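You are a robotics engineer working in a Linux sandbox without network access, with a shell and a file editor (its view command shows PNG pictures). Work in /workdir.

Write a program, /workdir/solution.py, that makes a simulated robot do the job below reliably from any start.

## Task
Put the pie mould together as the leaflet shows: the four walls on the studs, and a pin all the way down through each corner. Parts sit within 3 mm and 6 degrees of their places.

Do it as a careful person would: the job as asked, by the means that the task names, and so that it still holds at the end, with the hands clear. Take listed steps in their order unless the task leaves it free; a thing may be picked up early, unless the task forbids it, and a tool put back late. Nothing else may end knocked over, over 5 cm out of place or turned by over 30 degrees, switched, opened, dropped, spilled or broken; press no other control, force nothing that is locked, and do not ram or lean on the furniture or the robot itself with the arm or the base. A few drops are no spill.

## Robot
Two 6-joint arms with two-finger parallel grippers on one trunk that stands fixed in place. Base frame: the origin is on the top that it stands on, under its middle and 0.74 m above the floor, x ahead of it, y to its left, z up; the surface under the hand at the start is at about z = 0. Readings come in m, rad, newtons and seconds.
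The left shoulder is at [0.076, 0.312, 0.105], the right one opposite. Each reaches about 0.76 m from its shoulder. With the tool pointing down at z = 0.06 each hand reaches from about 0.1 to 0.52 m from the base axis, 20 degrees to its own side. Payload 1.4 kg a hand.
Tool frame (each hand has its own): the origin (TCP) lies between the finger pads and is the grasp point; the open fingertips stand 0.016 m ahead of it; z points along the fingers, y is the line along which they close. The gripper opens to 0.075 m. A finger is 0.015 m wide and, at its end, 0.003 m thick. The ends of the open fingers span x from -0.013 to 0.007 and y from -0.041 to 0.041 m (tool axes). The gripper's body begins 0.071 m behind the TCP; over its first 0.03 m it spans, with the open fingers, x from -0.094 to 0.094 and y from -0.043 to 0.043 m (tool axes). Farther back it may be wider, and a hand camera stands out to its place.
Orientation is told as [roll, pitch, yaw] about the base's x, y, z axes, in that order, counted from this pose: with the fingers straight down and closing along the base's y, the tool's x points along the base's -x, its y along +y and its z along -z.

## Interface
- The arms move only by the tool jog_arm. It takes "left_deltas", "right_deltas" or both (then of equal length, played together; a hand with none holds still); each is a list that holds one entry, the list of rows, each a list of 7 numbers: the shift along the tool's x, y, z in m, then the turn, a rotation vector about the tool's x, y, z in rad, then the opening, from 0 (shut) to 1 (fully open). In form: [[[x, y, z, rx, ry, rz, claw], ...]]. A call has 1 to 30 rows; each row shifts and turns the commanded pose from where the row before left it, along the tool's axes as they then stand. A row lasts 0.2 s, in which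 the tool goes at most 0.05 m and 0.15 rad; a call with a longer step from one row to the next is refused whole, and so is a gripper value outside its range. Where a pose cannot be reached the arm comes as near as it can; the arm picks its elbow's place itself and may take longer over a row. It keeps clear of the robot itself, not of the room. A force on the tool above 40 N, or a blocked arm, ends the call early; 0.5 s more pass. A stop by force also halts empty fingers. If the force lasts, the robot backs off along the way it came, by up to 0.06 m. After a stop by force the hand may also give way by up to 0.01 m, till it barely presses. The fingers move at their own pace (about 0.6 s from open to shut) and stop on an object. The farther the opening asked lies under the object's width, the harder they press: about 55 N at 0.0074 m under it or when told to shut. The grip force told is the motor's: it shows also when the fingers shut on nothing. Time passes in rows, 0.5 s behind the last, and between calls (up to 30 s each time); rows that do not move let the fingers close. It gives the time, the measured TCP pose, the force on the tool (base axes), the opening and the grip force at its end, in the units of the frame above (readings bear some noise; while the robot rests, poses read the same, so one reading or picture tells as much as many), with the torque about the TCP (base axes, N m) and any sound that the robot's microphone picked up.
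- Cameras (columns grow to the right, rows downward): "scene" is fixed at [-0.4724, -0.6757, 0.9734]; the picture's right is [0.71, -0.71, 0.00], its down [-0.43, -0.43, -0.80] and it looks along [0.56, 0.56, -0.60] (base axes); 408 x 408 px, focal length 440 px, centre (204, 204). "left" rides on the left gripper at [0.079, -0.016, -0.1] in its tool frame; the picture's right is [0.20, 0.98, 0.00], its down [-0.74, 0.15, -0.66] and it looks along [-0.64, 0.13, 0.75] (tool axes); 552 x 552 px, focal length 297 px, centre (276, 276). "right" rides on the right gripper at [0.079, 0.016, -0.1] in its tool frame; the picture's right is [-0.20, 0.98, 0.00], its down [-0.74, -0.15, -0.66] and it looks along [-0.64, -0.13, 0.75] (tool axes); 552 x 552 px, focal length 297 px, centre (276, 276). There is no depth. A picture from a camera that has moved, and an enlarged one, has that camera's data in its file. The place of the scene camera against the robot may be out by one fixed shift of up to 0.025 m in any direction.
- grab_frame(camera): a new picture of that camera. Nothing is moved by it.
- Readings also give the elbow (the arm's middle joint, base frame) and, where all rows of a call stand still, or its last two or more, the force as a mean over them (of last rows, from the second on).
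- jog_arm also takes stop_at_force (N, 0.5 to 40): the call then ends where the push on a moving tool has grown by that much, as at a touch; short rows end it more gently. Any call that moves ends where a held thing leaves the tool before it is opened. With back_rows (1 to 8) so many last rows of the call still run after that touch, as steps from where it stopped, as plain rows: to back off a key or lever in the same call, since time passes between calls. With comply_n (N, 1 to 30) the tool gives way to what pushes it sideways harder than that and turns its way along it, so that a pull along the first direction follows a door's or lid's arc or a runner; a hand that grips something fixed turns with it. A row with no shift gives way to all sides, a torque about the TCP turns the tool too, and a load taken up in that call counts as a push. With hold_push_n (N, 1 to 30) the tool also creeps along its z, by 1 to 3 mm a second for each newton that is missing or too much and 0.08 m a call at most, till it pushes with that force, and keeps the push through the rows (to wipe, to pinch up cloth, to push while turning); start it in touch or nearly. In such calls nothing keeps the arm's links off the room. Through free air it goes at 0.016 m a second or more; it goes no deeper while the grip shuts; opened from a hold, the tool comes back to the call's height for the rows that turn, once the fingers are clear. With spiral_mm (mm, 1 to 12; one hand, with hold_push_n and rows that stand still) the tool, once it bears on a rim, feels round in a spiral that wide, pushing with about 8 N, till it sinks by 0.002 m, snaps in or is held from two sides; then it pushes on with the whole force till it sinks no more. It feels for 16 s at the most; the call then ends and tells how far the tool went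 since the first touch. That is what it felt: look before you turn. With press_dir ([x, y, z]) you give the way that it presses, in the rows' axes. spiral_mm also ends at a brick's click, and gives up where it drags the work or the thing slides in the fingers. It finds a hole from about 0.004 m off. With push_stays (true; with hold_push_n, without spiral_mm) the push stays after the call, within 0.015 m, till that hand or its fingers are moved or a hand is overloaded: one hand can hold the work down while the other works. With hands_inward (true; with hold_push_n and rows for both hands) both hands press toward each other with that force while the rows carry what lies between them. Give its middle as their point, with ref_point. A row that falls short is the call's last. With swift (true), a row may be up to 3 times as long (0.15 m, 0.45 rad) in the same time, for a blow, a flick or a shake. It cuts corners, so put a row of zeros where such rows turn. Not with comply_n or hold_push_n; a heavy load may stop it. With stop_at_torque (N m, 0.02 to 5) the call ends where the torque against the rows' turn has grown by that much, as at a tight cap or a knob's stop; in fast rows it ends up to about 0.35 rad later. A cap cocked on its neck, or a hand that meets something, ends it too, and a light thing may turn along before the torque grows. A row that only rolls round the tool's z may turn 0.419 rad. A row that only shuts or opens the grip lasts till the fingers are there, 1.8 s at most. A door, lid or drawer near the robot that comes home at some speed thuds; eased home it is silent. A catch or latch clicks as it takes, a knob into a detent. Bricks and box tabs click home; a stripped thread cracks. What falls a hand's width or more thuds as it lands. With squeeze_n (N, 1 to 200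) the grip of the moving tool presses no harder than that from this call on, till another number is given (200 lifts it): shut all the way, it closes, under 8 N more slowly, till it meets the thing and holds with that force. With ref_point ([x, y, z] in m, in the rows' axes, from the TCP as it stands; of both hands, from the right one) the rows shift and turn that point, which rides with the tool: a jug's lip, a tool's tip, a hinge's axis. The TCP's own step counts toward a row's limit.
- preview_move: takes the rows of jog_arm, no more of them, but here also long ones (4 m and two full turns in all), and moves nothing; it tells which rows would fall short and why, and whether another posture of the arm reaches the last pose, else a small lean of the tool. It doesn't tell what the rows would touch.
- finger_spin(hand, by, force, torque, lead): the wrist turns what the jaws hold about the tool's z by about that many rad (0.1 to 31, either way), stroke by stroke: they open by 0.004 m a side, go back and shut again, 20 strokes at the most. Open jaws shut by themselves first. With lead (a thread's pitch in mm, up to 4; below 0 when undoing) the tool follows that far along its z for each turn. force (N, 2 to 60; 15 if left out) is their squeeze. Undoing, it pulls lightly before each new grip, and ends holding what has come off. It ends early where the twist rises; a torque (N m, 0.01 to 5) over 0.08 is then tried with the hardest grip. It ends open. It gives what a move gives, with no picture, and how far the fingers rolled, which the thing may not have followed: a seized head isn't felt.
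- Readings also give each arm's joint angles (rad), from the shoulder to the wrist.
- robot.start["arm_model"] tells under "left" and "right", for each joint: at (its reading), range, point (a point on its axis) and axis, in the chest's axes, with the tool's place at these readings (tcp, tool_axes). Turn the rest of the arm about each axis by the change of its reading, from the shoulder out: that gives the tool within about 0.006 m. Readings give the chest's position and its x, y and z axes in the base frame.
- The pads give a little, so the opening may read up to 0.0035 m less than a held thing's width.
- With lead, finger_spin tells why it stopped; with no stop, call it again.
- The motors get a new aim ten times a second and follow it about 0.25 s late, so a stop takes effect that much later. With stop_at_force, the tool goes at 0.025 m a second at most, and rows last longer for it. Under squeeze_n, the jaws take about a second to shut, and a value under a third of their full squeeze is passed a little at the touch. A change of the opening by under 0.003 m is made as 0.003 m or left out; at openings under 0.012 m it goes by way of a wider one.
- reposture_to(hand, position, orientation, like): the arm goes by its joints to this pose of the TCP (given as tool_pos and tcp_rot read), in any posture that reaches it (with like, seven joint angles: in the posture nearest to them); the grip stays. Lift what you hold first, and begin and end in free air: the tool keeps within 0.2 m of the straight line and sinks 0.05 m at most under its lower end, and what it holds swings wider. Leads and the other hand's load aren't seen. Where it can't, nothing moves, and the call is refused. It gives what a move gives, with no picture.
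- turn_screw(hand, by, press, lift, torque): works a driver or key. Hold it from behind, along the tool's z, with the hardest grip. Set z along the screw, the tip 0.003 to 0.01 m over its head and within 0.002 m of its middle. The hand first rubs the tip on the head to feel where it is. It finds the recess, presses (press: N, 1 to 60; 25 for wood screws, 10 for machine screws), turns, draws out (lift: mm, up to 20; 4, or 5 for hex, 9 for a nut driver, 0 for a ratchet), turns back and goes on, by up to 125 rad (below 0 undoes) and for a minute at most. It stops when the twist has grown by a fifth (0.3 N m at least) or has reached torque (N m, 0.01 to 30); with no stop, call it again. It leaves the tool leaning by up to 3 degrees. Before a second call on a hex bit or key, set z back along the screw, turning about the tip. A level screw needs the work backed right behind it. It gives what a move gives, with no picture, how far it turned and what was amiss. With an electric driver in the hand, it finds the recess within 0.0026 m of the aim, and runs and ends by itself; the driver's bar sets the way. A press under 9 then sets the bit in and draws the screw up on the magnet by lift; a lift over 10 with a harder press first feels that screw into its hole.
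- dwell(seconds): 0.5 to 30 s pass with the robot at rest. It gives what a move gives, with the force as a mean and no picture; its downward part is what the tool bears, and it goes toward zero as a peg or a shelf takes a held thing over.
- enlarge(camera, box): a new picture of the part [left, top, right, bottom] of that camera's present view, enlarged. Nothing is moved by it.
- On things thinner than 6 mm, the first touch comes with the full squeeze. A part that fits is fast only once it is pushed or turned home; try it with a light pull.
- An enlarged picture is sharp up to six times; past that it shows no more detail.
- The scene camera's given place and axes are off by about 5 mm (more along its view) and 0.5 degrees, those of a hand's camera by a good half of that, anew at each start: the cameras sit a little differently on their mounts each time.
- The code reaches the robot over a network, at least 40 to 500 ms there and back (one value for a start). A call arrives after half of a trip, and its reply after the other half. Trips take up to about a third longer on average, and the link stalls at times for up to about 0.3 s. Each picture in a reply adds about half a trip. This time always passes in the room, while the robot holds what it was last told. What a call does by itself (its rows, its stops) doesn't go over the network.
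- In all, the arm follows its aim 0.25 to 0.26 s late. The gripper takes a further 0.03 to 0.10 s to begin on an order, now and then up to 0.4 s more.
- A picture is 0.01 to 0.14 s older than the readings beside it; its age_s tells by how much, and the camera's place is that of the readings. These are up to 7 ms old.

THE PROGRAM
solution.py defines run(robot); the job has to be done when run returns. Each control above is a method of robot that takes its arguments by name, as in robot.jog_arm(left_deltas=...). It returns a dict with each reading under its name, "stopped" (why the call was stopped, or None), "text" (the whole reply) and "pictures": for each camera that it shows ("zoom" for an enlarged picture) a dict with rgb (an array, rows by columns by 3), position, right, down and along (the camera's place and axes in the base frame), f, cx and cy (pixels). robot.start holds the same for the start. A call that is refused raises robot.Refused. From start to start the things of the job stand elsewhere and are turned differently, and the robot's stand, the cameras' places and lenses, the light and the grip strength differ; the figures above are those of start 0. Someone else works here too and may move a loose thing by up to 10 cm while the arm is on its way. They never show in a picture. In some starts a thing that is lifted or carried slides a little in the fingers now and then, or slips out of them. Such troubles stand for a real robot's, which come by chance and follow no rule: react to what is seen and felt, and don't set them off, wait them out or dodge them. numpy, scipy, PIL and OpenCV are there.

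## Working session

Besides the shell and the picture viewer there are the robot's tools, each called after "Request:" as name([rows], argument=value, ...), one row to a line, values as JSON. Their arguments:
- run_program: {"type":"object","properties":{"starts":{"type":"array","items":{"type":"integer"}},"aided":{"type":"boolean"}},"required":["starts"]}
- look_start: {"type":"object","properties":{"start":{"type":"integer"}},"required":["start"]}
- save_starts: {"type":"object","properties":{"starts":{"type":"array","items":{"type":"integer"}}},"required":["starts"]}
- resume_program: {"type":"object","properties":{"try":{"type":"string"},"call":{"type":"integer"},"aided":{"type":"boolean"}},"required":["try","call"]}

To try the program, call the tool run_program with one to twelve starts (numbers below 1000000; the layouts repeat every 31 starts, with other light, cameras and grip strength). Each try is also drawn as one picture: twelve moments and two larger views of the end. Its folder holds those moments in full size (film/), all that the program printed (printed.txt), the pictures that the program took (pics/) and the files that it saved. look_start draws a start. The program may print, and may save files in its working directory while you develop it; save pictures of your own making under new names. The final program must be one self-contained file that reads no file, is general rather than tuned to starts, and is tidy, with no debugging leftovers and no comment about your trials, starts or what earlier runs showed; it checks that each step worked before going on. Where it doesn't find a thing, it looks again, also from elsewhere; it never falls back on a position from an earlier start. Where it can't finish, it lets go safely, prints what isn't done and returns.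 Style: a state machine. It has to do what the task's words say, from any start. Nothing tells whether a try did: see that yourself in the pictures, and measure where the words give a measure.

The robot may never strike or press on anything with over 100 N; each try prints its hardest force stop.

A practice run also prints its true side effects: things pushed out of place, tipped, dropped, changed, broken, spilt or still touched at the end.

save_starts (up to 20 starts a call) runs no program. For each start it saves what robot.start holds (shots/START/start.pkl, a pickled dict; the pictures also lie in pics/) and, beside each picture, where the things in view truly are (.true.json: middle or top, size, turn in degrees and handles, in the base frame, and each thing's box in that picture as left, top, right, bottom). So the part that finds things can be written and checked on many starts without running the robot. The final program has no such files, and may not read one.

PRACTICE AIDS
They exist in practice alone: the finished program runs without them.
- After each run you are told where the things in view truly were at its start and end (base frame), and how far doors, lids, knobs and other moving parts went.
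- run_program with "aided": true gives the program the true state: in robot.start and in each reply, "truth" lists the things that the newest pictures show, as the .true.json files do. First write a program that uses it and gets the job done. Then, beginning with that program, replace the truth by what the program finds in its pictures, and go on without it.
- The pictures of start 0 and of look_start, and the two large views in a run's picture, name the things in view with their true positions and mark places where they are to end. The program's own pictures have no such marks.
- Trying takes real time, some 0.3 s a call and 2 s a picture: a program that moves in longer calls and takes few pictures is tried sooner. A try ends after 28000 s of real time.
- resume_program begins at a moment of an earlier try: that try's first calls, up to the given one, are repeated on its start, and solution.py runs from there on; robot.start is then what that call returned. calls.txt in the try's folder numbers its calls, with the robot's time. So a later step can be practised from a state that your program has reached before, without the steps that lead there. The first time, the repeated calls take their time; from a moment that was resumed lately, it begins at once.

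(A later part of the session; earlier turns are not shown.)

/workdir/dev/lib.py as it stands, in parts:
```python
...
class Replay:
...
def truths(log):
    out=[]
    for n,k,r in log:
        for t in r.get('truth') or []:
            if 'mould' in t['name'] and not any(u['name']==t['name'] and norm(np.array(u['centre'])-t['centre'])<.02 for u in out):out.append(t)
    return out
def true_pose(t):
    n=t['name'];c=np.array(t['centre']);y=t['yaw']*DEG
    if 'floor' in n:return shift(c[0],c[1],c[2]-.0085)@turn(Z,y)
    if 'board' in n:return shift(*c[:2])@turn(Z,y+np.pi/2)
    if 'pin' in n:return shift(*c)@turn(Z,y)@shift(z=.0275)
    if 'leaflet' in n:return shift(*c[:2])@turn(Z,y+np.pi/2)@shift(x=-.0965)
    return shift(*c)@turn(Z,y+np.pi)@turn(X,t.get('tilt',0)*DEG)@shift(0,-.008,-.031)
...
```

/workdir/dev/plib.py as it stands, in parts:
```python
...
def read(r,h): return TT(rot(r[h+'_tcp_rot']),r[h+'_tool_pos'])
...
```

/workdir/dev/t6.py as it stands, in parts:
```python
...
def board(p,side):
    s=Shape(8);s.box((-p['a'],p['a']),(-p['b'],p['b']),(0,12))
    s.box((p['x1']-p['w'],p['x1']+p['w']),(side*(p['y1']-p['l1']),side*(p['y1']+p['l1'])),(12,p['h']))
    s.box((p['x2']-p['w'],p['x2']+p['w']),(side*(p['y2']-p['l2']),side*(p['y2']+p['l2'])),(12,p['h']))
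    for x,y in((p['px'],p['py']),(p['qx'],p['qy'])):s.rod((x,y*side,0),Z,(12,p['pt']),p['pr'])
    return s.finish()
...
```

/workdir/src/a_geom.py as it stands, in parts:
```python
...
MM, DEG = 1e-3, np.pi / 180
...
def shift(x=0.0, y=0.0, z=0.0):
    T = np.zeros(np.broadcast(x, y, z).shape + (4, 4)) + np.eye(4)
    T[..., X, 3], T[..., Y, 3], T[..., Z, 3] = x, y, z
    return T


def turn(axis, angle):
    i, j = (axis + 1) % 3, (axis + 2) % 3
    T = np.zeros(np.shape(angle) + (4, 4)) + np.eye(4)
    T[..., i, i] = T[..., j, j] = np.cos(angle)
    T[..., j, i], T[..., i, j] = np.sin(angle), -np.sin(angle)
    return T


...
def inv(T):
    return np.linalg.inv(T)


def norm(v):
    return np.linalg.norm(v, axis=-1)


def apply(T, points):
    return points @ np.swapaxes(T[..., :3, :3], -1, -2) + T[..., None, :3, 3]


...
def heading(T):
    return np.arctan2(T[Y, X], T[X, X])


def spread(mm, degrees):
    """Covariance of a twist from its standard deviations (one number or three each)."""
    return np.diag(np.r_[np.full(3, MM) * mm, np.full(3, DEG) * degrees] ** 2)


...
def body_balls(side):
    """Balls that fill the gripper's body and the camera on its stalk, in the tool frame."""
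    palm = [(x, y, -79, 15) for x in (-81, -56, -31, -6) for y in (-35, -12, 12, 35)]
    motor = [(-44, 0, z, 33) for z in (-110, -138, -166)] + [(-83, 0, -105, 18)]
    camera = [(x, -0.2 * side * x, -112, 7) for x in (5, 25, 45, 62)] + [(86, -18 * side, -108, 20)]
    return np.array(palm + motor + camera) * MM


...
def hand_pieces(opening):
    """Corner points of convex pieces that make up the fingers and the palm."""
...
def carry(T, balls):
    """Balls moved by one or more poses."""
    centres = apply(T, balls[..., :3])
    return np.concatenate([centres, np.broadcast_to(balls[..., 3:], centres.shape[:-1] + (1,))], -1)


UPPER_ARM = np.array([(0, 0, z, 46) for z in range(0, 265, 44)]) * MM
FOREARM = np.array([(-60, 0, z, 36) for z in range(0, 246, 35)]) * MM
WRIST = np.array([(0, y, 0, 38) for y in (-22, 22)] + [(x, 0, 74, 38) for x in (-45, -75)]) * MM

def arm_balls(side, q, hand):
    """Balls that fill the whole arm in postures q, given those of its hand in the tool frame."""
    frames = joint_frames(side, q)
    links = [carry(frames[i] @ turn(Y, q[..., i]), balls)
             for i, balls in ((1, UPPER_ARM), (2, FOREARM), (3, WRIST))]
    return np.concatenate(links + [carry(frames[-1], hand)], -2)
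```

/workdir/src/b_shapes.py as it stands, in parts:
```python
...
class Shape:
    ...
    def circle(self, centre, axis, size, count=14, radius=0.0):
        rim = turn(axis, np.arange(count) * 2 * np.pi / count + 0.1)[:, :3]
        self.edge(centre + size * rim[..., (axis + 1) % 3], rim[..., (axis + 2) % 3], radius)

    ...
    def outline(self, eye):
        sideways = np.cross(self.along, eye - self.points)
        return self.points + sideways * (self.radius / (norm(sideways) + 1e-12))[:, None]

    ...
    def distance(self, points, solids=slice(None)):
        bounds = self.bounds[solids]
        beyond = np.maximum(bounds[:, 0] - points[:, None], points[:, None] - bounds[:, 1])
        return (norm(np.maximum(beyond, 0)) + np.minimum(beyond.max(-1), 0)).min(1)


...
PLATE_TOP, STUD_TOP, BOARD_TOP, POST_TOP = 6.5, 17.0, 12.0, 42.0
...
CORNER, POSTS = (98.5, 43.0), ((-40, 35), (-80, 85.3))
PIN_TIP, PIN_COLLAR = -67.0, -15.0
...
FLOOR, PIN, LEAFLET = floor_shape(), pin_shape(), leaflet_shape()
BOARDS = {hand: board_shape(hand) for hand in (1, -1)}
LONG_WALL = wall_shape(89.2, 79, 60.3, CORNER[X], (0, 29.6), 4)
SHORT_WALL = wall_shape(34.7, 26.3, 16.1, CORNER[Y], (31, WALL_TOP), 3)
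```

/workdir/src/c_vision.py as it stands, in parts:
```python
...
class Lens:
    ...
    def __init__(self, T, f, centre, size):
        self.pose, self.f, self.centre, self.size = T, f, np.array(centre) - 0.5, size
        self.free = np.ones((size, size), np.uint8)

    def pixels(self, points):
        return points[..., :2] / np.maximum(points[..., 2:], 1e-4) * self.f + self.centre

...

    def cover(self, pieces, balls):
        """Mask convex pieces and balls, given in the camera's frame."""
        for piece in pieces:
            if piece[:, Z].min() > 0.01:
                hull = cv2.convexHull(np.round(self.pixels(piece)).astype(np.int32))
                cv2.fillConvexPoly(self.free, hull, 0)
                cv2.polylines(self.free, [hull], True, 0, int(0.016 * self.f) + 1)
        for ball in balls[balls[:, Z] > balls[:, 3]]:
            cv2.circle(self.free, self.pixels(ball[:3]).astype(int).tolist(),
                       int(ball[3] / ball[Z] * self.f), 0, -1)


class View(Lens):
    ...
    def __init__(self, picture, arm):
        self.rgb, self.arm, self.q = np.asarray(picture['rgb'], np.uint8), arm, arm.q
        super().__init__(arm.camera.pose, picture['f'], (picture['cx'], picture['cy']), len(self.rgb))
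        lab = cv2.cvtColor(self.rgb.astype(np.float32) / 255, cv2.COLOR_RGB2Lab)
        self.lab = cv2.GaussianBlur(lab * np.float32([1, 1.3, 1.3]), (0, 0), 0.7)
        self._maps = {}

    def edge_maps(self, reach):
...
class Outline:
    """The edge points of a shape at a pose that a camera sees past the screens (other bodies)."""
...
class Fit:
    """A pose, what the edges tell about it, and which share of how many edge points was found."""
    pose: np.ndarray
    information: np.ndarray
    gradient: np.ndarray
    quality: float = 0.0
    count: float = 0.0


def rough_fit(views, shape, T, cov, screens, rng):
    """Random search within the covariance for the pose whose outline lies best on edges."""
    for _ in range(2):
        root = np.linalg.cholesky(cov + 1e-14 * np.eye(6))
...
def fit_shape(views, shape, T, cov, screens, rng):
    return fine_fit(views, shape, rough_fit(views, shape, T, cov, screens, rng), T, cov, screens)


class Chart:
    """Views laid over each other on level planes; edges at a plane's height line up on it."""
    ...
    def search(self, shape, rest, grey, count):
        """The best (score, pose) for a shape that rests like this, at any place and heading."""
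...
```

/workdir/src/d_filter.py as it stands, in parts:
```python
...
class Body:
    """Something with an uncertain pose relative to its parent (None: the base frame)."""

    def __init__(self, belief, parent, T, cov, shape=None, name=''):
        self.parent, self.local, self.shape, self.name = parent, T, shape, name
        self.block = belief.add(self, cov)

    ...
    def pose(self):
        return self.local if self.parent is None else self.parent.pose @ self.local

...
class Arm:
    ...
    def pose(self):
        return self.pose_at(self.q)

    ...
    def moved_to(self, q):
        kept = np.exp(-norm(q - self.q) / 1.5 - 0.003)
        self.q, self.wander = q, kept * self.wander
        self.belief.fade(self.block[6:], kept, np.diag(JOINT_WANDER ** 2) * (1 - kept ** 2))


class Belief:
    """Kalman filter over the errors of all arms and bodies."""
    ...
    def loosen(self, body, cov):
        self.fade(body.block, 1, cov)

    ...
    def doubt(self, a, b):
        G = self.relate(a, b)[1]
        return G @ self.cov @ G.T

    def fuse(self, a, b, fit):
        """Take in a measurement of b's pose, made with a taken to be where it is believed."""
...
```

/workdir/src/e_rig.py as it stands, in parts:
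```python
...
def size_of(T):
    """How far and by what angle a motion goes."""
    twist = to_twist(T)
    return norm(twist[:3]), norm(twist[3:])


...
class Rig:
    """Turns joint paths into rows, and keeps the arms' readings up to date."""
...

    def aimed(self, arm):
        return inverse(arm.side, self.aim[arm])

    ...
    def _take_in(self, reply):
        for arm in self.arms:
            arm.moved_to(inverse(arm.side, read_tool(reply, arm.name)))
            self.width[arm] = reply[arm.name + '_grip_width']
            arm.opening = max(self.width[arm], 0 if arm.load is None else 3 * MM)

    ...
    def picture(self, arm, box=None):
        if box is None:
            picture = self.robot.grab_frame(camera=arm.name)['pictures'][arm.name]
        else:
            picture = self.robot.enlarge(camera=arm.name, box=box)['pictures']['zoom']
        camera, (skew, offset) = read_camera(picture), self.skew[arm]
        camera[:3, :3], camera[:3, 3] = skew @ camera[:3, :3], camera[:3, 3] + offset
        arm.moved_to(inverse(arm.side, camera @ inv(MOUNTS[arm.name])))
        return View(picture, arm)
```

View /workdir/tmp/a.png

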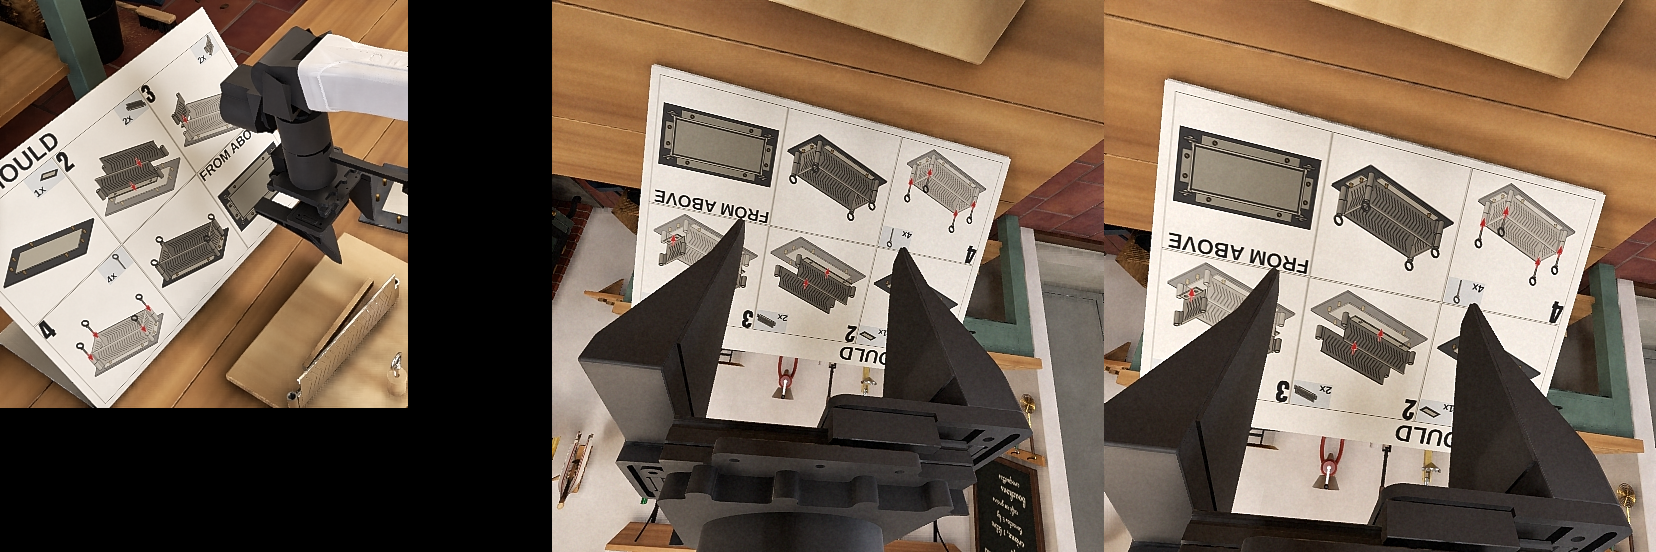

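```bash
cd /workdir; cat > src/f_scene.py <<'E'


# ------------------------------------------------------------------ finding and following things

NEEDED = {LONG_WALL: 2, SHORT_WALL: 2, PIN: 4}
NAMES = {FLOOR: 'mould floor', LONG_WALL: 'long wall', SHORT_WALL: 'short wall', PIN: 'pin',
         LEAFLET: 'leaflet', **{shape: 'parts board' for shape in BOARDS.values()}}
TILTS = {LONG_WALL: (0, 90, -100), SHORT_WALL: (0, 90, -95), PIN: (93,)}
TABLE_AREA = np.array([(0.08, -0.62), (0.68, 0.72)])
FLAT = spread((12, 12, 0.3), (0.05, 0.05, 5))


def resting(shape, tilt):
    """The pose of a shape that is tilted so far and rests with its middle over the origin."""
    T = turn(X, tilt * DEG) @ shift(*-shape.extent.mean(0))
    return shift(z=-(apply(T, shape.points)[:, Z] - abs(shape.radius)).min()) @ T


def middle(body):
    return apply(body.pose, body.shape.corners).mean(0)


def evidence(fit):
    return (fit.quality - 0.33) * np.sqrt(fit.count)


class Scene:
    """The bodies whose places are known, and the looking that keeps them known."""

    def __init__(self, robot):
        self.belief, self.rng, self.bodies = Belief(), np.random.default_rng(0), []
        self.rig = Rig(robot, self.belief)

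    def every(self, *shapes):
        return [body for body in self.bodies if body.shape in shapes]

    def besides(self, *bodies):
        return [body for body in self.bodies if body not in bodies]

    def add(self, shape, T, cov, parent=None):
        self.bodies.append(Body(self.belief, parent, T, cov, shape))

    def forget(self, body):
        self.bodies = [other for other in self.besides(body) if other.parent is not body]

    def missing(self):
        wanted = {shape: NEEDED.get(shape, 1) for shape in NAMES}
        return [shape for shape, count in wanted.items() if len(self.every(shape)) < count]

    def mask_robot(self, lens, arm):
        lens.pose = arm.camera.pose
        lens.uncover()
        for each in self.rig.arms:
            links = arm_balls(each.side, each.q + each.error, body_balls(each.side))
            lens.cover([apply(each.pose, piece) for piece in hand_pieces(each.opening)],
                       carry(each.stand.pose, links[:LINK_BALLS] if each is arm else links))

    def capture(self, arm, box=None):
        view = View(self.rig.picture(arm, box), arm, self.rig.state())
        self.mask_robot(view, arm)
        return view

    def observe(self, view, body, slack=None):
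        """Fit a body in a view and learn from it. With slack, it may have moved by so much."""
        camera, screens = view.arm.camera, self.besides(body)
        view.pose = camera.pose
        cov = 2 * self.belief.doubt(camera, body) + spread(0.4, 0.3)
        fit = fit_shape([view], body.shape, body.pose, cov, screens, self.rng)
        if slack is not None and fit.count > 12:
            other = fit_shape([view], body.shape, body.pose, cov + slack, screens, self.rng)
            if other.quality > max(fit.quality + 0.07, 0.45) and other.count > 0.6 * fit.count:
                self.belief.loosen(body, slack)
                fit = other
        if fit.seen:
            self.belief.fuse(camera, body, fit)
        return fit

    def review(self, views, bodies):
        """Go through earlier views again, to learn where their cameras were."""
        present = self.rig.state()
        for view in views:
            self.rig.restore(view.state)
            view.pose = view.arm.camera.pose
            for body in bodies:
                if len(Outline(view, body.shape, body.pose).weight) > 70:
                    self.observe(view, body)
            self.mask_robot(view, view.arm)
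        self.rig.restore(present)

    def discover(self, views, area=TABLE_AREA):
        """Add the missing things that the views show, the large ones first."""
        if FLOOR in self.missing():
            self._find_floor(views)
        if FLOOR in self.missing():
            return
        self.review(views, self.every(FLOOR))
        if LEAFLET in self.missing():
            guesses = self._chart(views, TABLE_AREA).search(LEAFLET, LEAFLET_REST, 0.5, 3)
            self._admit(views, [(LEAFLET, T) for _, T in guesses], spread((8, 25, 4), 2), FLAT / 4)
        boards = [shape for shape in BOARDS.values() if shape in self.missing()]
        if boards:
            chart = self._chart(views, TABLE_AREA)
            guesses = [(shape, T) for shape in boards for _, T in chart.search(shape, np.eye(4), 0, 3)]
            self._admit(views, guesses, spread((6, 6, 2), (0.5, 0.5, 2)), FLAT)
        self.review(views, self.every(FLOOR, *BOARDS.values()))
        for shapes in ((LONG_WALL, SHORT_WALL), (PIN,)):
            shapes = [shape for shape in shapes if shape in self.missing()]
            if PIN in shapes:
                self._admit(views, [(PIN, T) for T in self._post_places()], spread(2, (2, 2, 8)), spread(2, 3))
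            shapes = [shape for shape in shapes if shape in self.missing()]
            if shapes:
                chart = self._chart(views, area)
                guesses = [(shape, T) for shape in shapes for T in self._guesses(chart, shape)]
                self._admit(views, guesses, spread(4, 3.5), spread(2.5, 2))

    def _find_floor(self, views):
        """The arms' errors aren't known yet, so each view is searched on its own."""
        found = []
        for view in views:
            _, T = Chart([view], *TABLE_AREA).search(FLOOR, np.eye(4), 0.4, 1)[0]
            found.append(fit_shape([view], FLOOR, T, spread(12, 4), (), self.rng))
            if sum(evidence(fit) > 4 for fit in found) > 1:
                break
        fit = max(found, key=evidence)
        if evidence(fit) > 3:
            self.add(FLOOR, shift(*fit.pose[:2, 3]) @ turn(Z, heading(fit.pose)), spread((25, 25, 0.3), (0.05, 0.05, 5)))

    def _chart(self, views, area):
        """A chart without the edges that known bodies account for."""
        for view in views:
            for body in self.bodies:
                if body.shape is LEAFLET:
                    view.cover([apply(body.pose, LEAFLET.corners)])
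                else:
                    view.cover_edges(Outline(view, body.shape, body.pose, self.besides(body)))
        return Chart(views, *area)

    def _guesses(self, chart, shape):
        found = [guess for tilt, height in product(TILTS[shape], (0, BOARD_TOP * MM))
                 for guess in chart.search(shape, shift(z=height) @ resting(shape, tilt), GREY, 4)]
        return [T for _, T in sorted(found, key=lambda guess: -guess[0])[:16]]

    def _post_places(self):
        return [board.pose @ shift(x * MM, y * hand * MM, (BOARD_TOP - PIN_TIP) * MM) @ turn(Z, np.pi / 2)
                for hand, shape in BOARDS.items() for board in self.every(shape) for x, y in POSTS]

    def _admit(self, views, guesses, doubt, cov):
        """Fit each guess to all views, and add the clearest that have room among the known bodies."""
        fits = [(shape, fit_shape(views, shape, T, doubt, self.bodies, self.rng)) for shape, T in guesses]
        for shape, fit in sorted(fits, key=lambda pair: -evidence(pair[1])):
            TRACE(self, shape, fit)
            if shape in self.missing() and evidence(fit) > 1.5 and self._has_room(shape, fit.pose):
                level = shift(*fit.pose[:2, 3]) @ turn(Z, heading(fit.pose))
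                self.add(shape, level if shape in BOARDS.values() else fit.pose, cov)

    def _has_room(self, shape, T):
        points = apply(T, shape.points[shape.points[:, Z] > -0.025])
        for body in self.bodies:
            own = apply(inv(body.pose) @ T, shape.points[shape.points[:, Z] > -0.025])
            low, high = body.shape.extent
            if body.shape in NEEDED and shape in NEEDED or shape not in NEEDED:
                inside = ((own > low - 2 * MM) & (own < high + 2 * MM)).all(1)
            else:
                inside = body.shape.distance(own) < -3.5 * MM
            if inside.mean() > 0.06:
                return False
        return points[:, Z].min() > -8 * MM
E
python - <<'E'
s=open('/workdir/src/c_vision.py').read()
old=s[s.index("        self.free = np.ones((size"):s.index("    def pixels(self")]
s=s.replace(old,'''        self.uncover()

    def uncover(self):
        self.free, self._maps = np.ones((self.size, self.size), np.uint8), {}

''')
old=s[s.index("    def cover(self"):s.index("        lab = cv2.cvtColor(")]
s=s.replace(old,'''    def cover(self, pieces, balls=np.zeros((0, 4))):
        """Mask convex pieces and balls."""
        back = inv(self.pose)
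        for piece in pieces:
            piece = apply(back, piece)
            if piece[:, Z].min() > 0.01:
                hull = cv2.convexHull(np.round(self.pixels(piece)).astype(np.int32))
                cv2.fillConvexPoly(self.free, hull, 0)
                cv2.polylines(self.free, [hull], True, 0, int(0.022 * self.f) + 1)
        balls = carry(back, balls)
        for ball in balls[balls[:, Z] > balls[:, 3]]:
            cv2.circle(self.free, self.pixels(ball[:3]).astype(int).tolist(),
                       int(ball[3] / ball[Z] * self.f), 0, -1)

    def cover_edges(self, outline):
        half = 0.5 * outline.spacing[:, None] * outline.tangents
        strokes = np.stack([outline.pixels - half, outline.pixels + half], 1)
        cv2.polylines(self.free, list(np.round(strokes).astype(np.int32)), False, 0, 3)


class View(Lens):
    """A picture, the arms' readings when it was taken, and the edge maps that are made from it."""

    def __init__(self, picture, arm, state):
        self.rgb, self.arm, self.state = np.asarray(picture['rgb'], np.uint8), arm, state
        super().__init__(arm.camera.pose, picture['f'], (picture['cx'], picture['cy']), len(self.rgb))
''')
s=s.replace("(0, 0), 0.7)\n        self._maps = {}\n","(0, 0), 0.7)\n")
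s=s.replace('''    count: float = 0.0
''','''    count: float = 0.0

    @property
    def seen(self):
        return self.count > 15 and self.quality > 0.42
''')
open('/workdir/src/c_vision.py','w').write(s)
s=open('/workdir/src/e_rig.py').read()
s=s.replace("return View(picture, arm)","return picture")
s=s.replace('''    def aimed(self''','''    def state(self):
        return [(arm.q, arm.opening) for arm in self.arms]

    def restore(self, state):
        for arm, (q, opening) in zip(self.arms, state):
            arm.moved_to(q)
            arm.opening = opening

    def aimed(self''')
open('/workdir/src/e_rig.py','w').write(s)
s=open('/workdir/src/a_geom.py').read()
s=s.replace('''

def arm_balls(''','''LINK_BALLS = len(UPPER_ARM) + len(FOREARM) + len(WRIST)


def arm_balls(''')
open('/workdir/src/a_geom.py','w').write(s)
s=open('/workdir/src/b_shapes.py').read()
s=s.replace("BOARDS = {","LEAFLET_REST = shift(z=5 * MM) @ turn(Y, 28 * DEG)\nBOARDS = {")
open('/workdir/src/b_shapes.py','w').write(s)
s=open('/workdir/src/d_filter.py').read()
s=s.replace("shape=None, name=''):\n        self.parent, self.local, self.shape, self.name = parent, T, shape, name","shape=None):\n        self.parent, self.local, self.shape, self.slot = parent, T, shape, None")
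open('/workdir/src/d_filter.py','w').write(s)
E
cat > dev/t9.py <<'E'
exec(open('/workdir/dev/lib.py').read())
GREY=float(sys.argv[1])
def TRACE(sc,shape,fit):
    if shape in NEEDED:
        F=sc.every(FLOOR)[0].pose;Ft=[true_pose(t) for t in tr if 'floor' in t['name']][0];G=min((Ft@turn(Z,k)@inv(F) for k in(0,np.pi)),key=lambda g:size_of(g)[1]);P=G@fit.pose
        e=min((norm(apply(P,shape.extent.mean(0)[None])[0]-t['centre'])*1000,min(size_of(inv(true_pose(dict(t,tilt=k*t['tilt'])))@P)[1] for k in(1,-1))/DEG) for t in tr if NAMES[shape].split()[0] in t['name'])
        ok=e[0]<15 and(e[1]<12 or shape is PIN);room=sc._has_room(shape,fit.pose)
        if room and (evidence(fit)>.8 or ok) and len(out)<16:out.append(NAMES[shape][0]+('+' if ok else '-')+'%.1f'%evidence(fit)+('' if ok or e[0]>30 else '(%d %d)'%e))
for s in map(int,sys.argv[2:]):
    R=Replay(f'runs/009_start{s}/rec.pkl');tr=truths(R.log);sc=Scene(R);V=[];out=[];t0=time.time()
    while R.i<len(R.log):
        if R.log[R.i][0]=='jog_arm':sc.rig._take_in(R.jog_arm());continue
        V.append(sc.capture(sc.rig.arms[R.log[R.i][1]['camera']=='right']))
    sc.discover(V);a=sc.rig.arms[0]
    print(s,'%.0fs'%(time.time()-t0),[NAMES[m] for m in sc.missing()],' '.join(out),'mount',np.sqrt(np.diag(sc.belief.cov)[a.camera.block[:3]]).round(4)*1000,flush=True)
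E
python dev/t9.py 0.0 0 1 2 3 4 5 > tmp/o1 2>&1 & python dev/t9.py 0.0 6 7 8 9 10 11; wait; cat tmp/o1
```

```text
6 56s [] l+15.1 s+11.9 l+8.0 s+7.8 l-3.7 p+4.7 p+4.3 p+3.6 p+3.2 mount [0.9 0.7 1.2]
7 53s [] s+8.5 s+8.2 l+7.0 l+6.6 l-2.2 l-1.8 l-1.7 s-1.5 s-1.2 s-1.0 p+4.0 p+3.5 p+3.0 p+2.6 mount [0.9 0.7 1.2]
8 50s [] l+10.6 l+10.2 s+9.3 s+9.1 p+4.6 p+3.9 p+3.8 p+3.6 mount [0.9 0.7 1.2]
9 56s ['leaflet'] s+14.6 l+13.2 s+12.6 l+9.1 l-1.5 l-0.9 p+4.3 p+4.3 p+4.2 p+3.7 mount [0.9 0.7 1.2]
10 51s [] l+12.4 s+10.3 l+9.7 s+8.7 p+4.4 p+3.7 p+3.6 p+2.9 mount [0.8 0.8 1.3]
11 64s [] l+10.8 s+10.3 s+9.9 l+7.0 p+4.8 p+4.3 p+3.6 p+3.5 mount [0.9 0.8 1.3]
0 58s [] l+11.4 l+10.6 s+9.9 s+7.5 p+4.4 p+3.9 p+3.8 p+3.0 mount [0.9 0.8 1.2]
1 55s [] l+12.8 l+8.3 s+7.7 s+5.4 l-2.4 p+5.2 p+4.4 p+3.8 p+3.6 mount [0.9 0.7 1.2]
2 56s ['pin', 'parts board'] l+9.7 l+8.0 s+8.0 s+7.6 p+3.5 p+2.6 mount [0.9 0.9 1.3]
3 58s ['short wall', 'pin', 'parts board'] s+8.5 l+7.7 l+7.5 p+3.3 p+2.4 mount [0.9 0.7 1.3]
4 59s ['pin', 'leaflet', 'parts board', 'parts board'] l+9.5 s+6.7 s+4.1 l+1.9 mount [1.1 1.4 2.1]
5 66s [] l+12.1 s+8.4 l+8.1 s+7.7 p+4.3 p+4.3 p+3.3 p+3.3 mount [0.9 0.7 1.2]
```

```bash
cd /workdir; cat > dev/t10.py <<'E'
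exec(open('/workdir/dev/lib.py').read())
GREY=0.
def TRACE(sc,shape,fit):
    if shape not in NEEDED:print(' ',NAMES[shape],shape is BOARDS[1],fit.pose[:3,3].round(3),round(heading(fit.pose)/DEG),'q%.2f n%d e%.1f'%(fit.quality,fit.count,evidence(fit)),sc._has_room(shape,fit.pose))
NEEDED[PIN]=NEEDED[LONG_WALL]=NEEDED[SHORT_WALL]=0
for s in map(int,sys.argv[1:]):
    R=Replay(f'runs/009_start{s}/rec.pkl');tr=truths(R.log);sc=Scene(R);V=[];out=[];t0=time.time()
    while R.i<len(R.log):
        if R.log[R.i][0]=='jog_arm':sc.rig._take_in(R.jog_arm());continue
        V.append(sc.capture(sc.rig.arms[R.log[R.i][1]['camera']=='right']))
    print(s,[(t['name'][:7],true_pose(t)[:2,3].round(3).tolist(),round(heading(true_pose(t))/DEG)) for t in tr if 'wall' not in t['name'] and 'pin' not in t['name']])
    sc.discover(V);F=sc.every(FLOOR)[0].pose;print(' floor',F[:3,3],heading(F)/DEG,time.time()-t0)
E
python dev/t10.py 2 3 > tmp/o1 2>&1 & python dev/t10.py 4 9; wait; cat tmp/o1
```

```text
4 [('mould f', [0.23, -0.025], 132), ('dark mo', [0.372, -0.358], 0), ('pale mo', [0.29, 0.275], 0), ('mould l', [0.495, 0.277], 1)]
  leaflet False [ 0.505  0.313 -0.01 ] 4 q0.28 n340 e-0.8 False
  leaflet False [ 0.505  0.314 -0.011] 4 q0.28 n341 e-0.9 False
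  leaflet False [ 0.506  0.314 -0.012] 4 q0.28 n343 e-0.9 False
  parts board False [ 0.388 -0.347  0.003] 2 q0.36 n1510 e1.4 True
  parts board True [ 0.389 -0.347  0.002] 2 q0.32 n1523 e-0.6 True
  parts board True [0.286 0.288 0.002] 3 q0.27 n1623 e-2.4 True
  parts board True [ 0.309 -0.349 -0.002] -179 q0.22 n1413 e-4.0 True
  parts board False [0.288 0.288 0.002] 2 q0.23 n1747 e-4.3 True
  parts board False [ 0.517 -0.343 -0.002] -178 q0.19 n1613 e-5.6 True
 floor [ 0.2347 -0.0179  0.    ] -46.97367714240532 25.38619351387024
9 [('mould f', [0.341, 0.126], 10), ('dark mo', [0.322, -0.249], 11), ('pale mo', [0.313, 0.375], -3), ('mould l', [0.551, 0.394], -4)]
  leaflet False [ 0.548  0.397 -0.004] -5 q0.58 n257 e4.0 False
  leaflet False [ 0.548  0.397 -0.004] -5 q0.58 n257 e3.9 False
  leaflet False [ 0.548  0.397 -0.004] -5 q0.58 n257 e3.9 False
  parts board True [0.302 0.375 0.001] -4 q0.47 n1387 e5.1 True
  parts board False [ 0.305 -0.255  0.001] 11 q0.42 n1921 e4.0 True
  parts board False [0.302 0.375 0.001] -4 q0.41 n1482 e3.0 False
  parts board True [ 0.305 -0.255  0.001] 11 q0.37 n2013 e1.9 False
  parts board False [0.392 0.369 0.   ] 176 q0.30 n1538 e-1.3 False
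  parts board True [0.383 0.37  0.002] -3 q0.28 n1591 e-2.0 False
 floor [ 0.3281  0.1245 -0.0001] 9.700335684214517 26.057980060577393
2 [('mould f', [0.323, 0.038], 163), ('dark mo', [0.316, -0.298], 15), ('pale mo', [0.31, 0.325], 0), ('mould l', [0.513, 0.344], -2)]
  leaflet False [0.509 0.349 0.005] -2 q0.57 n279 e3.9 True
  leaflet False [0.509 0.349 0.005] -2 q0.56 n279 e3.9 False
  leaflet False [0.509 0.349 0.005] -2 q0.56 n279 e3.9 False
  parts board False [ 0.316 -0.3   -0.006] 15 q0.45 n1628 e4.8 False
  parts board True [ 0.306  0.328 -0.002] 0 q0.42 n1492 e3.3 True
  parts board True [ 0.316 -0.3   -0.006] 15 q0.39 n1670 e2.5 False
  parts board False [ 0.306  0.328 -0.003] 0 q0.34 n1550 e0.6 False
  parts board False [0.24  0.327 0.001] -180 q0.23 n1390 e-3.6 False
  parts board True [0.239 0.327 0.002] -180 q0.22 n1450 e-4.3 False
 floor [0.3222 0.0387 0.0001] 162.86171355481326 27.997381925582886
3 [('mould f', [0.398, -0.053], 4), ('dark mo', [0.37, -0.344], 15), ('pale mo', [0.316, 0.277], -2), ('mould l', [0.504, 0.311], 4)]
  leaflet False [0.504 0.308 0.011] 3 q0.53 n309 e3.5 True
  leaflet False [0.504 0.308 0.01 ] 3 q0.52 n309 e3.3 False
  leaflet False [0.504 0.308 0.011] 4 q0.52 n309 e3.3 False
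  parts board True [0.319 0.273 0.002] -3 q0.38 n1787 e2.3 True
  parts board False [ 0.367 -0.353 -0.001] 15 q0.32 n1781 e-0.6 True
  parts board False [0.318 0.273 0.002] -3 q0.31 n1764 e-0.9 False
  parts board True [ 0.367 -0.353 -0.002] 15 q0.29 n1822 e-1.8 True
  parts board False [ 0.241  0.277 -0.002] 177 q0.22 n1564 e-4.4 False
  parts board True [0.244 0.277 0.001] 177 q0.20 n1623 e-5.2 False
 floor [ 0.3994 -0.0592  0.0001] -176.1771104348132 27.138757944107056
```

```bash
cd /workdir; python - <<'E'
s=open('/workdir/src/f_scene.py').read()
old=s[s.index("        if LEAFLET in self.missing():"):s.index("        for shapes in ((LONG_WALL")]
s=s.replace(old,'''        boards = [shape for shape in BOARDS.values() if shape in self.missing()]
        if boards:
            chart = self._chart(views, TABLE_AREA)
            guesses = [(shape, T) for shape in boards for _, T in chart.search(shape, np.eye(4), 0, 3)]
            self._admit(views, guesses, spread((8, 8, 0.3), (0.05, 0.05, 2)), FLAT)
        self.review(views, self.every(FLOOR, *BOARDS.values()))
        if LEAFLET in self.missing():
            guesses = self._chart(views, TABLE_AREA).search(LEAFLET, LEAFLET_REST, 0.5, 2)
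            self._admit(views, [(LEAFLET, T) for _, T in guesses], spread((8, 25, 4), 2), spread(4, 1))
''')
old=s[s.index("    def _admit("):]
s=s.replace(old,'''    def _admit(self, views, guesses, doubt, cov):
        """Fit each guess to all views, and add the clearest that have room among the known bodies."""
        fits = [(shape, fit_shape(views, shape, T, doubt, self.bodies, self.rng)) for shape, T in guesses]
        for shape, fit in fits:
            if shape not in NEEDED:
                apart = [fit_shape([view], shape, fit.pose, spread(5, 1), self.bodies, self.rng) for view in views]
                fit.quality = np.average([f.quality for f in apart], weights=[f.count + 1e-9 for f in apart])
        for shape, fit in sorted(fits, key=lambda pair: -evidence(pair[1])):
            TRACE(self, shape, fit)
            if shape in self.missing() and evidence(fit) > 1.5 and self._has_room(shape, fit.pose):
                self.add(shape, fit.pose, cov)

    def _has_room(self, shape, T):
        points = shape.points[shape.points[:, Z] > -0.025]
        for body in self.bodies:
            own = apply(inv(body.pose) @ T, points)
            low, high = body.shape.extent
            if body.shape in NEEDED or shape not in NEEDED:
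                inside = ((own > low - 2 * MM) & (own < high + 2 * MM)).all(1)
            else:
                inside = body.shape.distance(own) < -3.5 * MM
            if inside.mean() > 0.06:
                return False
        return shape not in NEEDED or apply(T, points)[:, Z].min() > -8 * MM
''')
open('/workdir/src/f_scene.py','w').write(s)
E
python dev/t10.py 2 3 > tmp/o1 2>&1 & python dev/t10.py 4 9; wait; cat tmp/o1
```

```text
4 [('mould f', [0.23, -0.025], 132), ('dark mo', [0.372, -0.358], 0), ('pale mo', [0.29, 0.275], 0), ('mould l', [0.495, 0.277], 1)]
  parts board False [ 0.389 -0.348  0.001] 2 q0.66 n1508 e13.0 True
  parts board True [0.288 0.288 0.001] 3 q0.60 n1663 e10.9 True
  parts board True [ 0.39  -0.348  0.001] 2 q0.53 n1516 e7.9 False
  parts board False [0.289 0.288 0.001] 3 q0.47 n1751 e6.0 False
  parts board True [ 0.309 -0.35  -0.   ] -178 q0.35 n1410 e0.6 False
  parts board False [ 0.517 -0.343 -0.001] -178 q0.31 n1594 e-0.9 False
  leaflet False [0.497 0.294 0.006] 2 q0.84 n320 e9.1 True
  leaflet False [0.497 0.294 0.007] 2 q0.82 n319 e8.8 False
 floor [ 0.238  -0.0171  0.0005] -47.17657775112059 43.51345086097717
9 [('mould f', [0.341, 0.126], 10), ('dark mo', [0.322, -0.249], 11), ('pale mo', [0.313, 0.375], -3), ('mould l', [0.551, 0.394], -4)]
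  parts board False [ 0.305 -0.255  0.   ] 11 q0.69 n1924 e15.9 True
  parts board True [0.302 0.375 0.   ] -4 q0.74 n1389 e15.5 True
  parts board False [0.302 0.375 0.   ] -4 q0.60 n1483 e10.5 False
  parts board True [ 0.305 -0.255  0.   ] 11 q0.56 n1993 e10.1 False
  parts board False [0.391 0.369 0.   ] 176 q0.41 n1551 e3.1 False
  parts board True [0.384 0.369 0.   ] -4 q0.39 n1603 e2.5 False
  leaflet False [0.54  0.39  0.006] -3 q0.86 n243 e8.2 True
  leaflet False [0.54  0.39  0.006] -3 q0.86 n243 e8.2 False
 floor [0.3281 0.1245 0.    ] 9.71745231856168 42.23543071746826
2 [('mould f', [0.323, 0.038], 163), ('dark mo', [0.316, -0.298], 15), ('pale mo', [0.31, 0.325], 0), ('mould l', [0.513, 0.344], -2)]
  parts board False [ 0.317 -0.301 -0.001] 15 q0.70 n1626 e14.9 True
  parts board True [ 0.306  0.328 -0.001] 0 q0.69 n1487 e14.0 True
  parts board True [ 0.316 -0.3   -0.001] 15 q0.56 n1667 e9.4 False
  parts board False [ 0.306  0.327 -0.001] 0 q0.55 n1553 e8.8 False
  parts board False [0.24  0.327 0.   ] -180 q0.37 n1386 e1.5 False
  parts board True [0.358 0.328 0.001] 0 q0.34 n1599 e0.5 False
  leaflet False [0.51  0.347 0.006] -1 q0.88 n278 e9.2 True
  leaflet False [0.51  0.347 0.006] -1 q0.88 n278 e9.2 False
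 floor [ 0.3217  0.0392 -0.0001] 162.9783568494845 43.03877377510071
3 [('mould f', [0.398, -0.053], 4), ('dark mo', [0.37, -0.344], 15), ('pale mo', [0.316, 0.277], -2), ('mould l', [0.504, 0.311], 4)]
  parts board True [0.319 0.273 0.   ] -3 q0.65 n1786 e13.3 True
  parts board False [0.319 0.273 0.   ] -3 q0.53 n1772 e8.6 False
  parts board False [ 0.367 -0.353 -0.   ] 15 q0.52 n1781 e8.0 True
  parts board True [ 0.366 -0.353 -0.   ] 14 q0.42 n1826 e3.8 False
  parts board True [0.243 0.277 0.   ] 177 q0.34 n1617 e0.4 False
  parts board False [0.451 0.267 0.001] 177 q0.30 n2013 e-1.3 False
  leaflet False [0.506 0.306 0.007] 4 q0.88 n308 e9.6 True
  leaflet False [0.506 0.306 0.007] 4 q0.88 n308 e9.6 False
 floor [ 0.3997 -0.0597 -0.0002] -176.3173531379478 43.15272259712219
```

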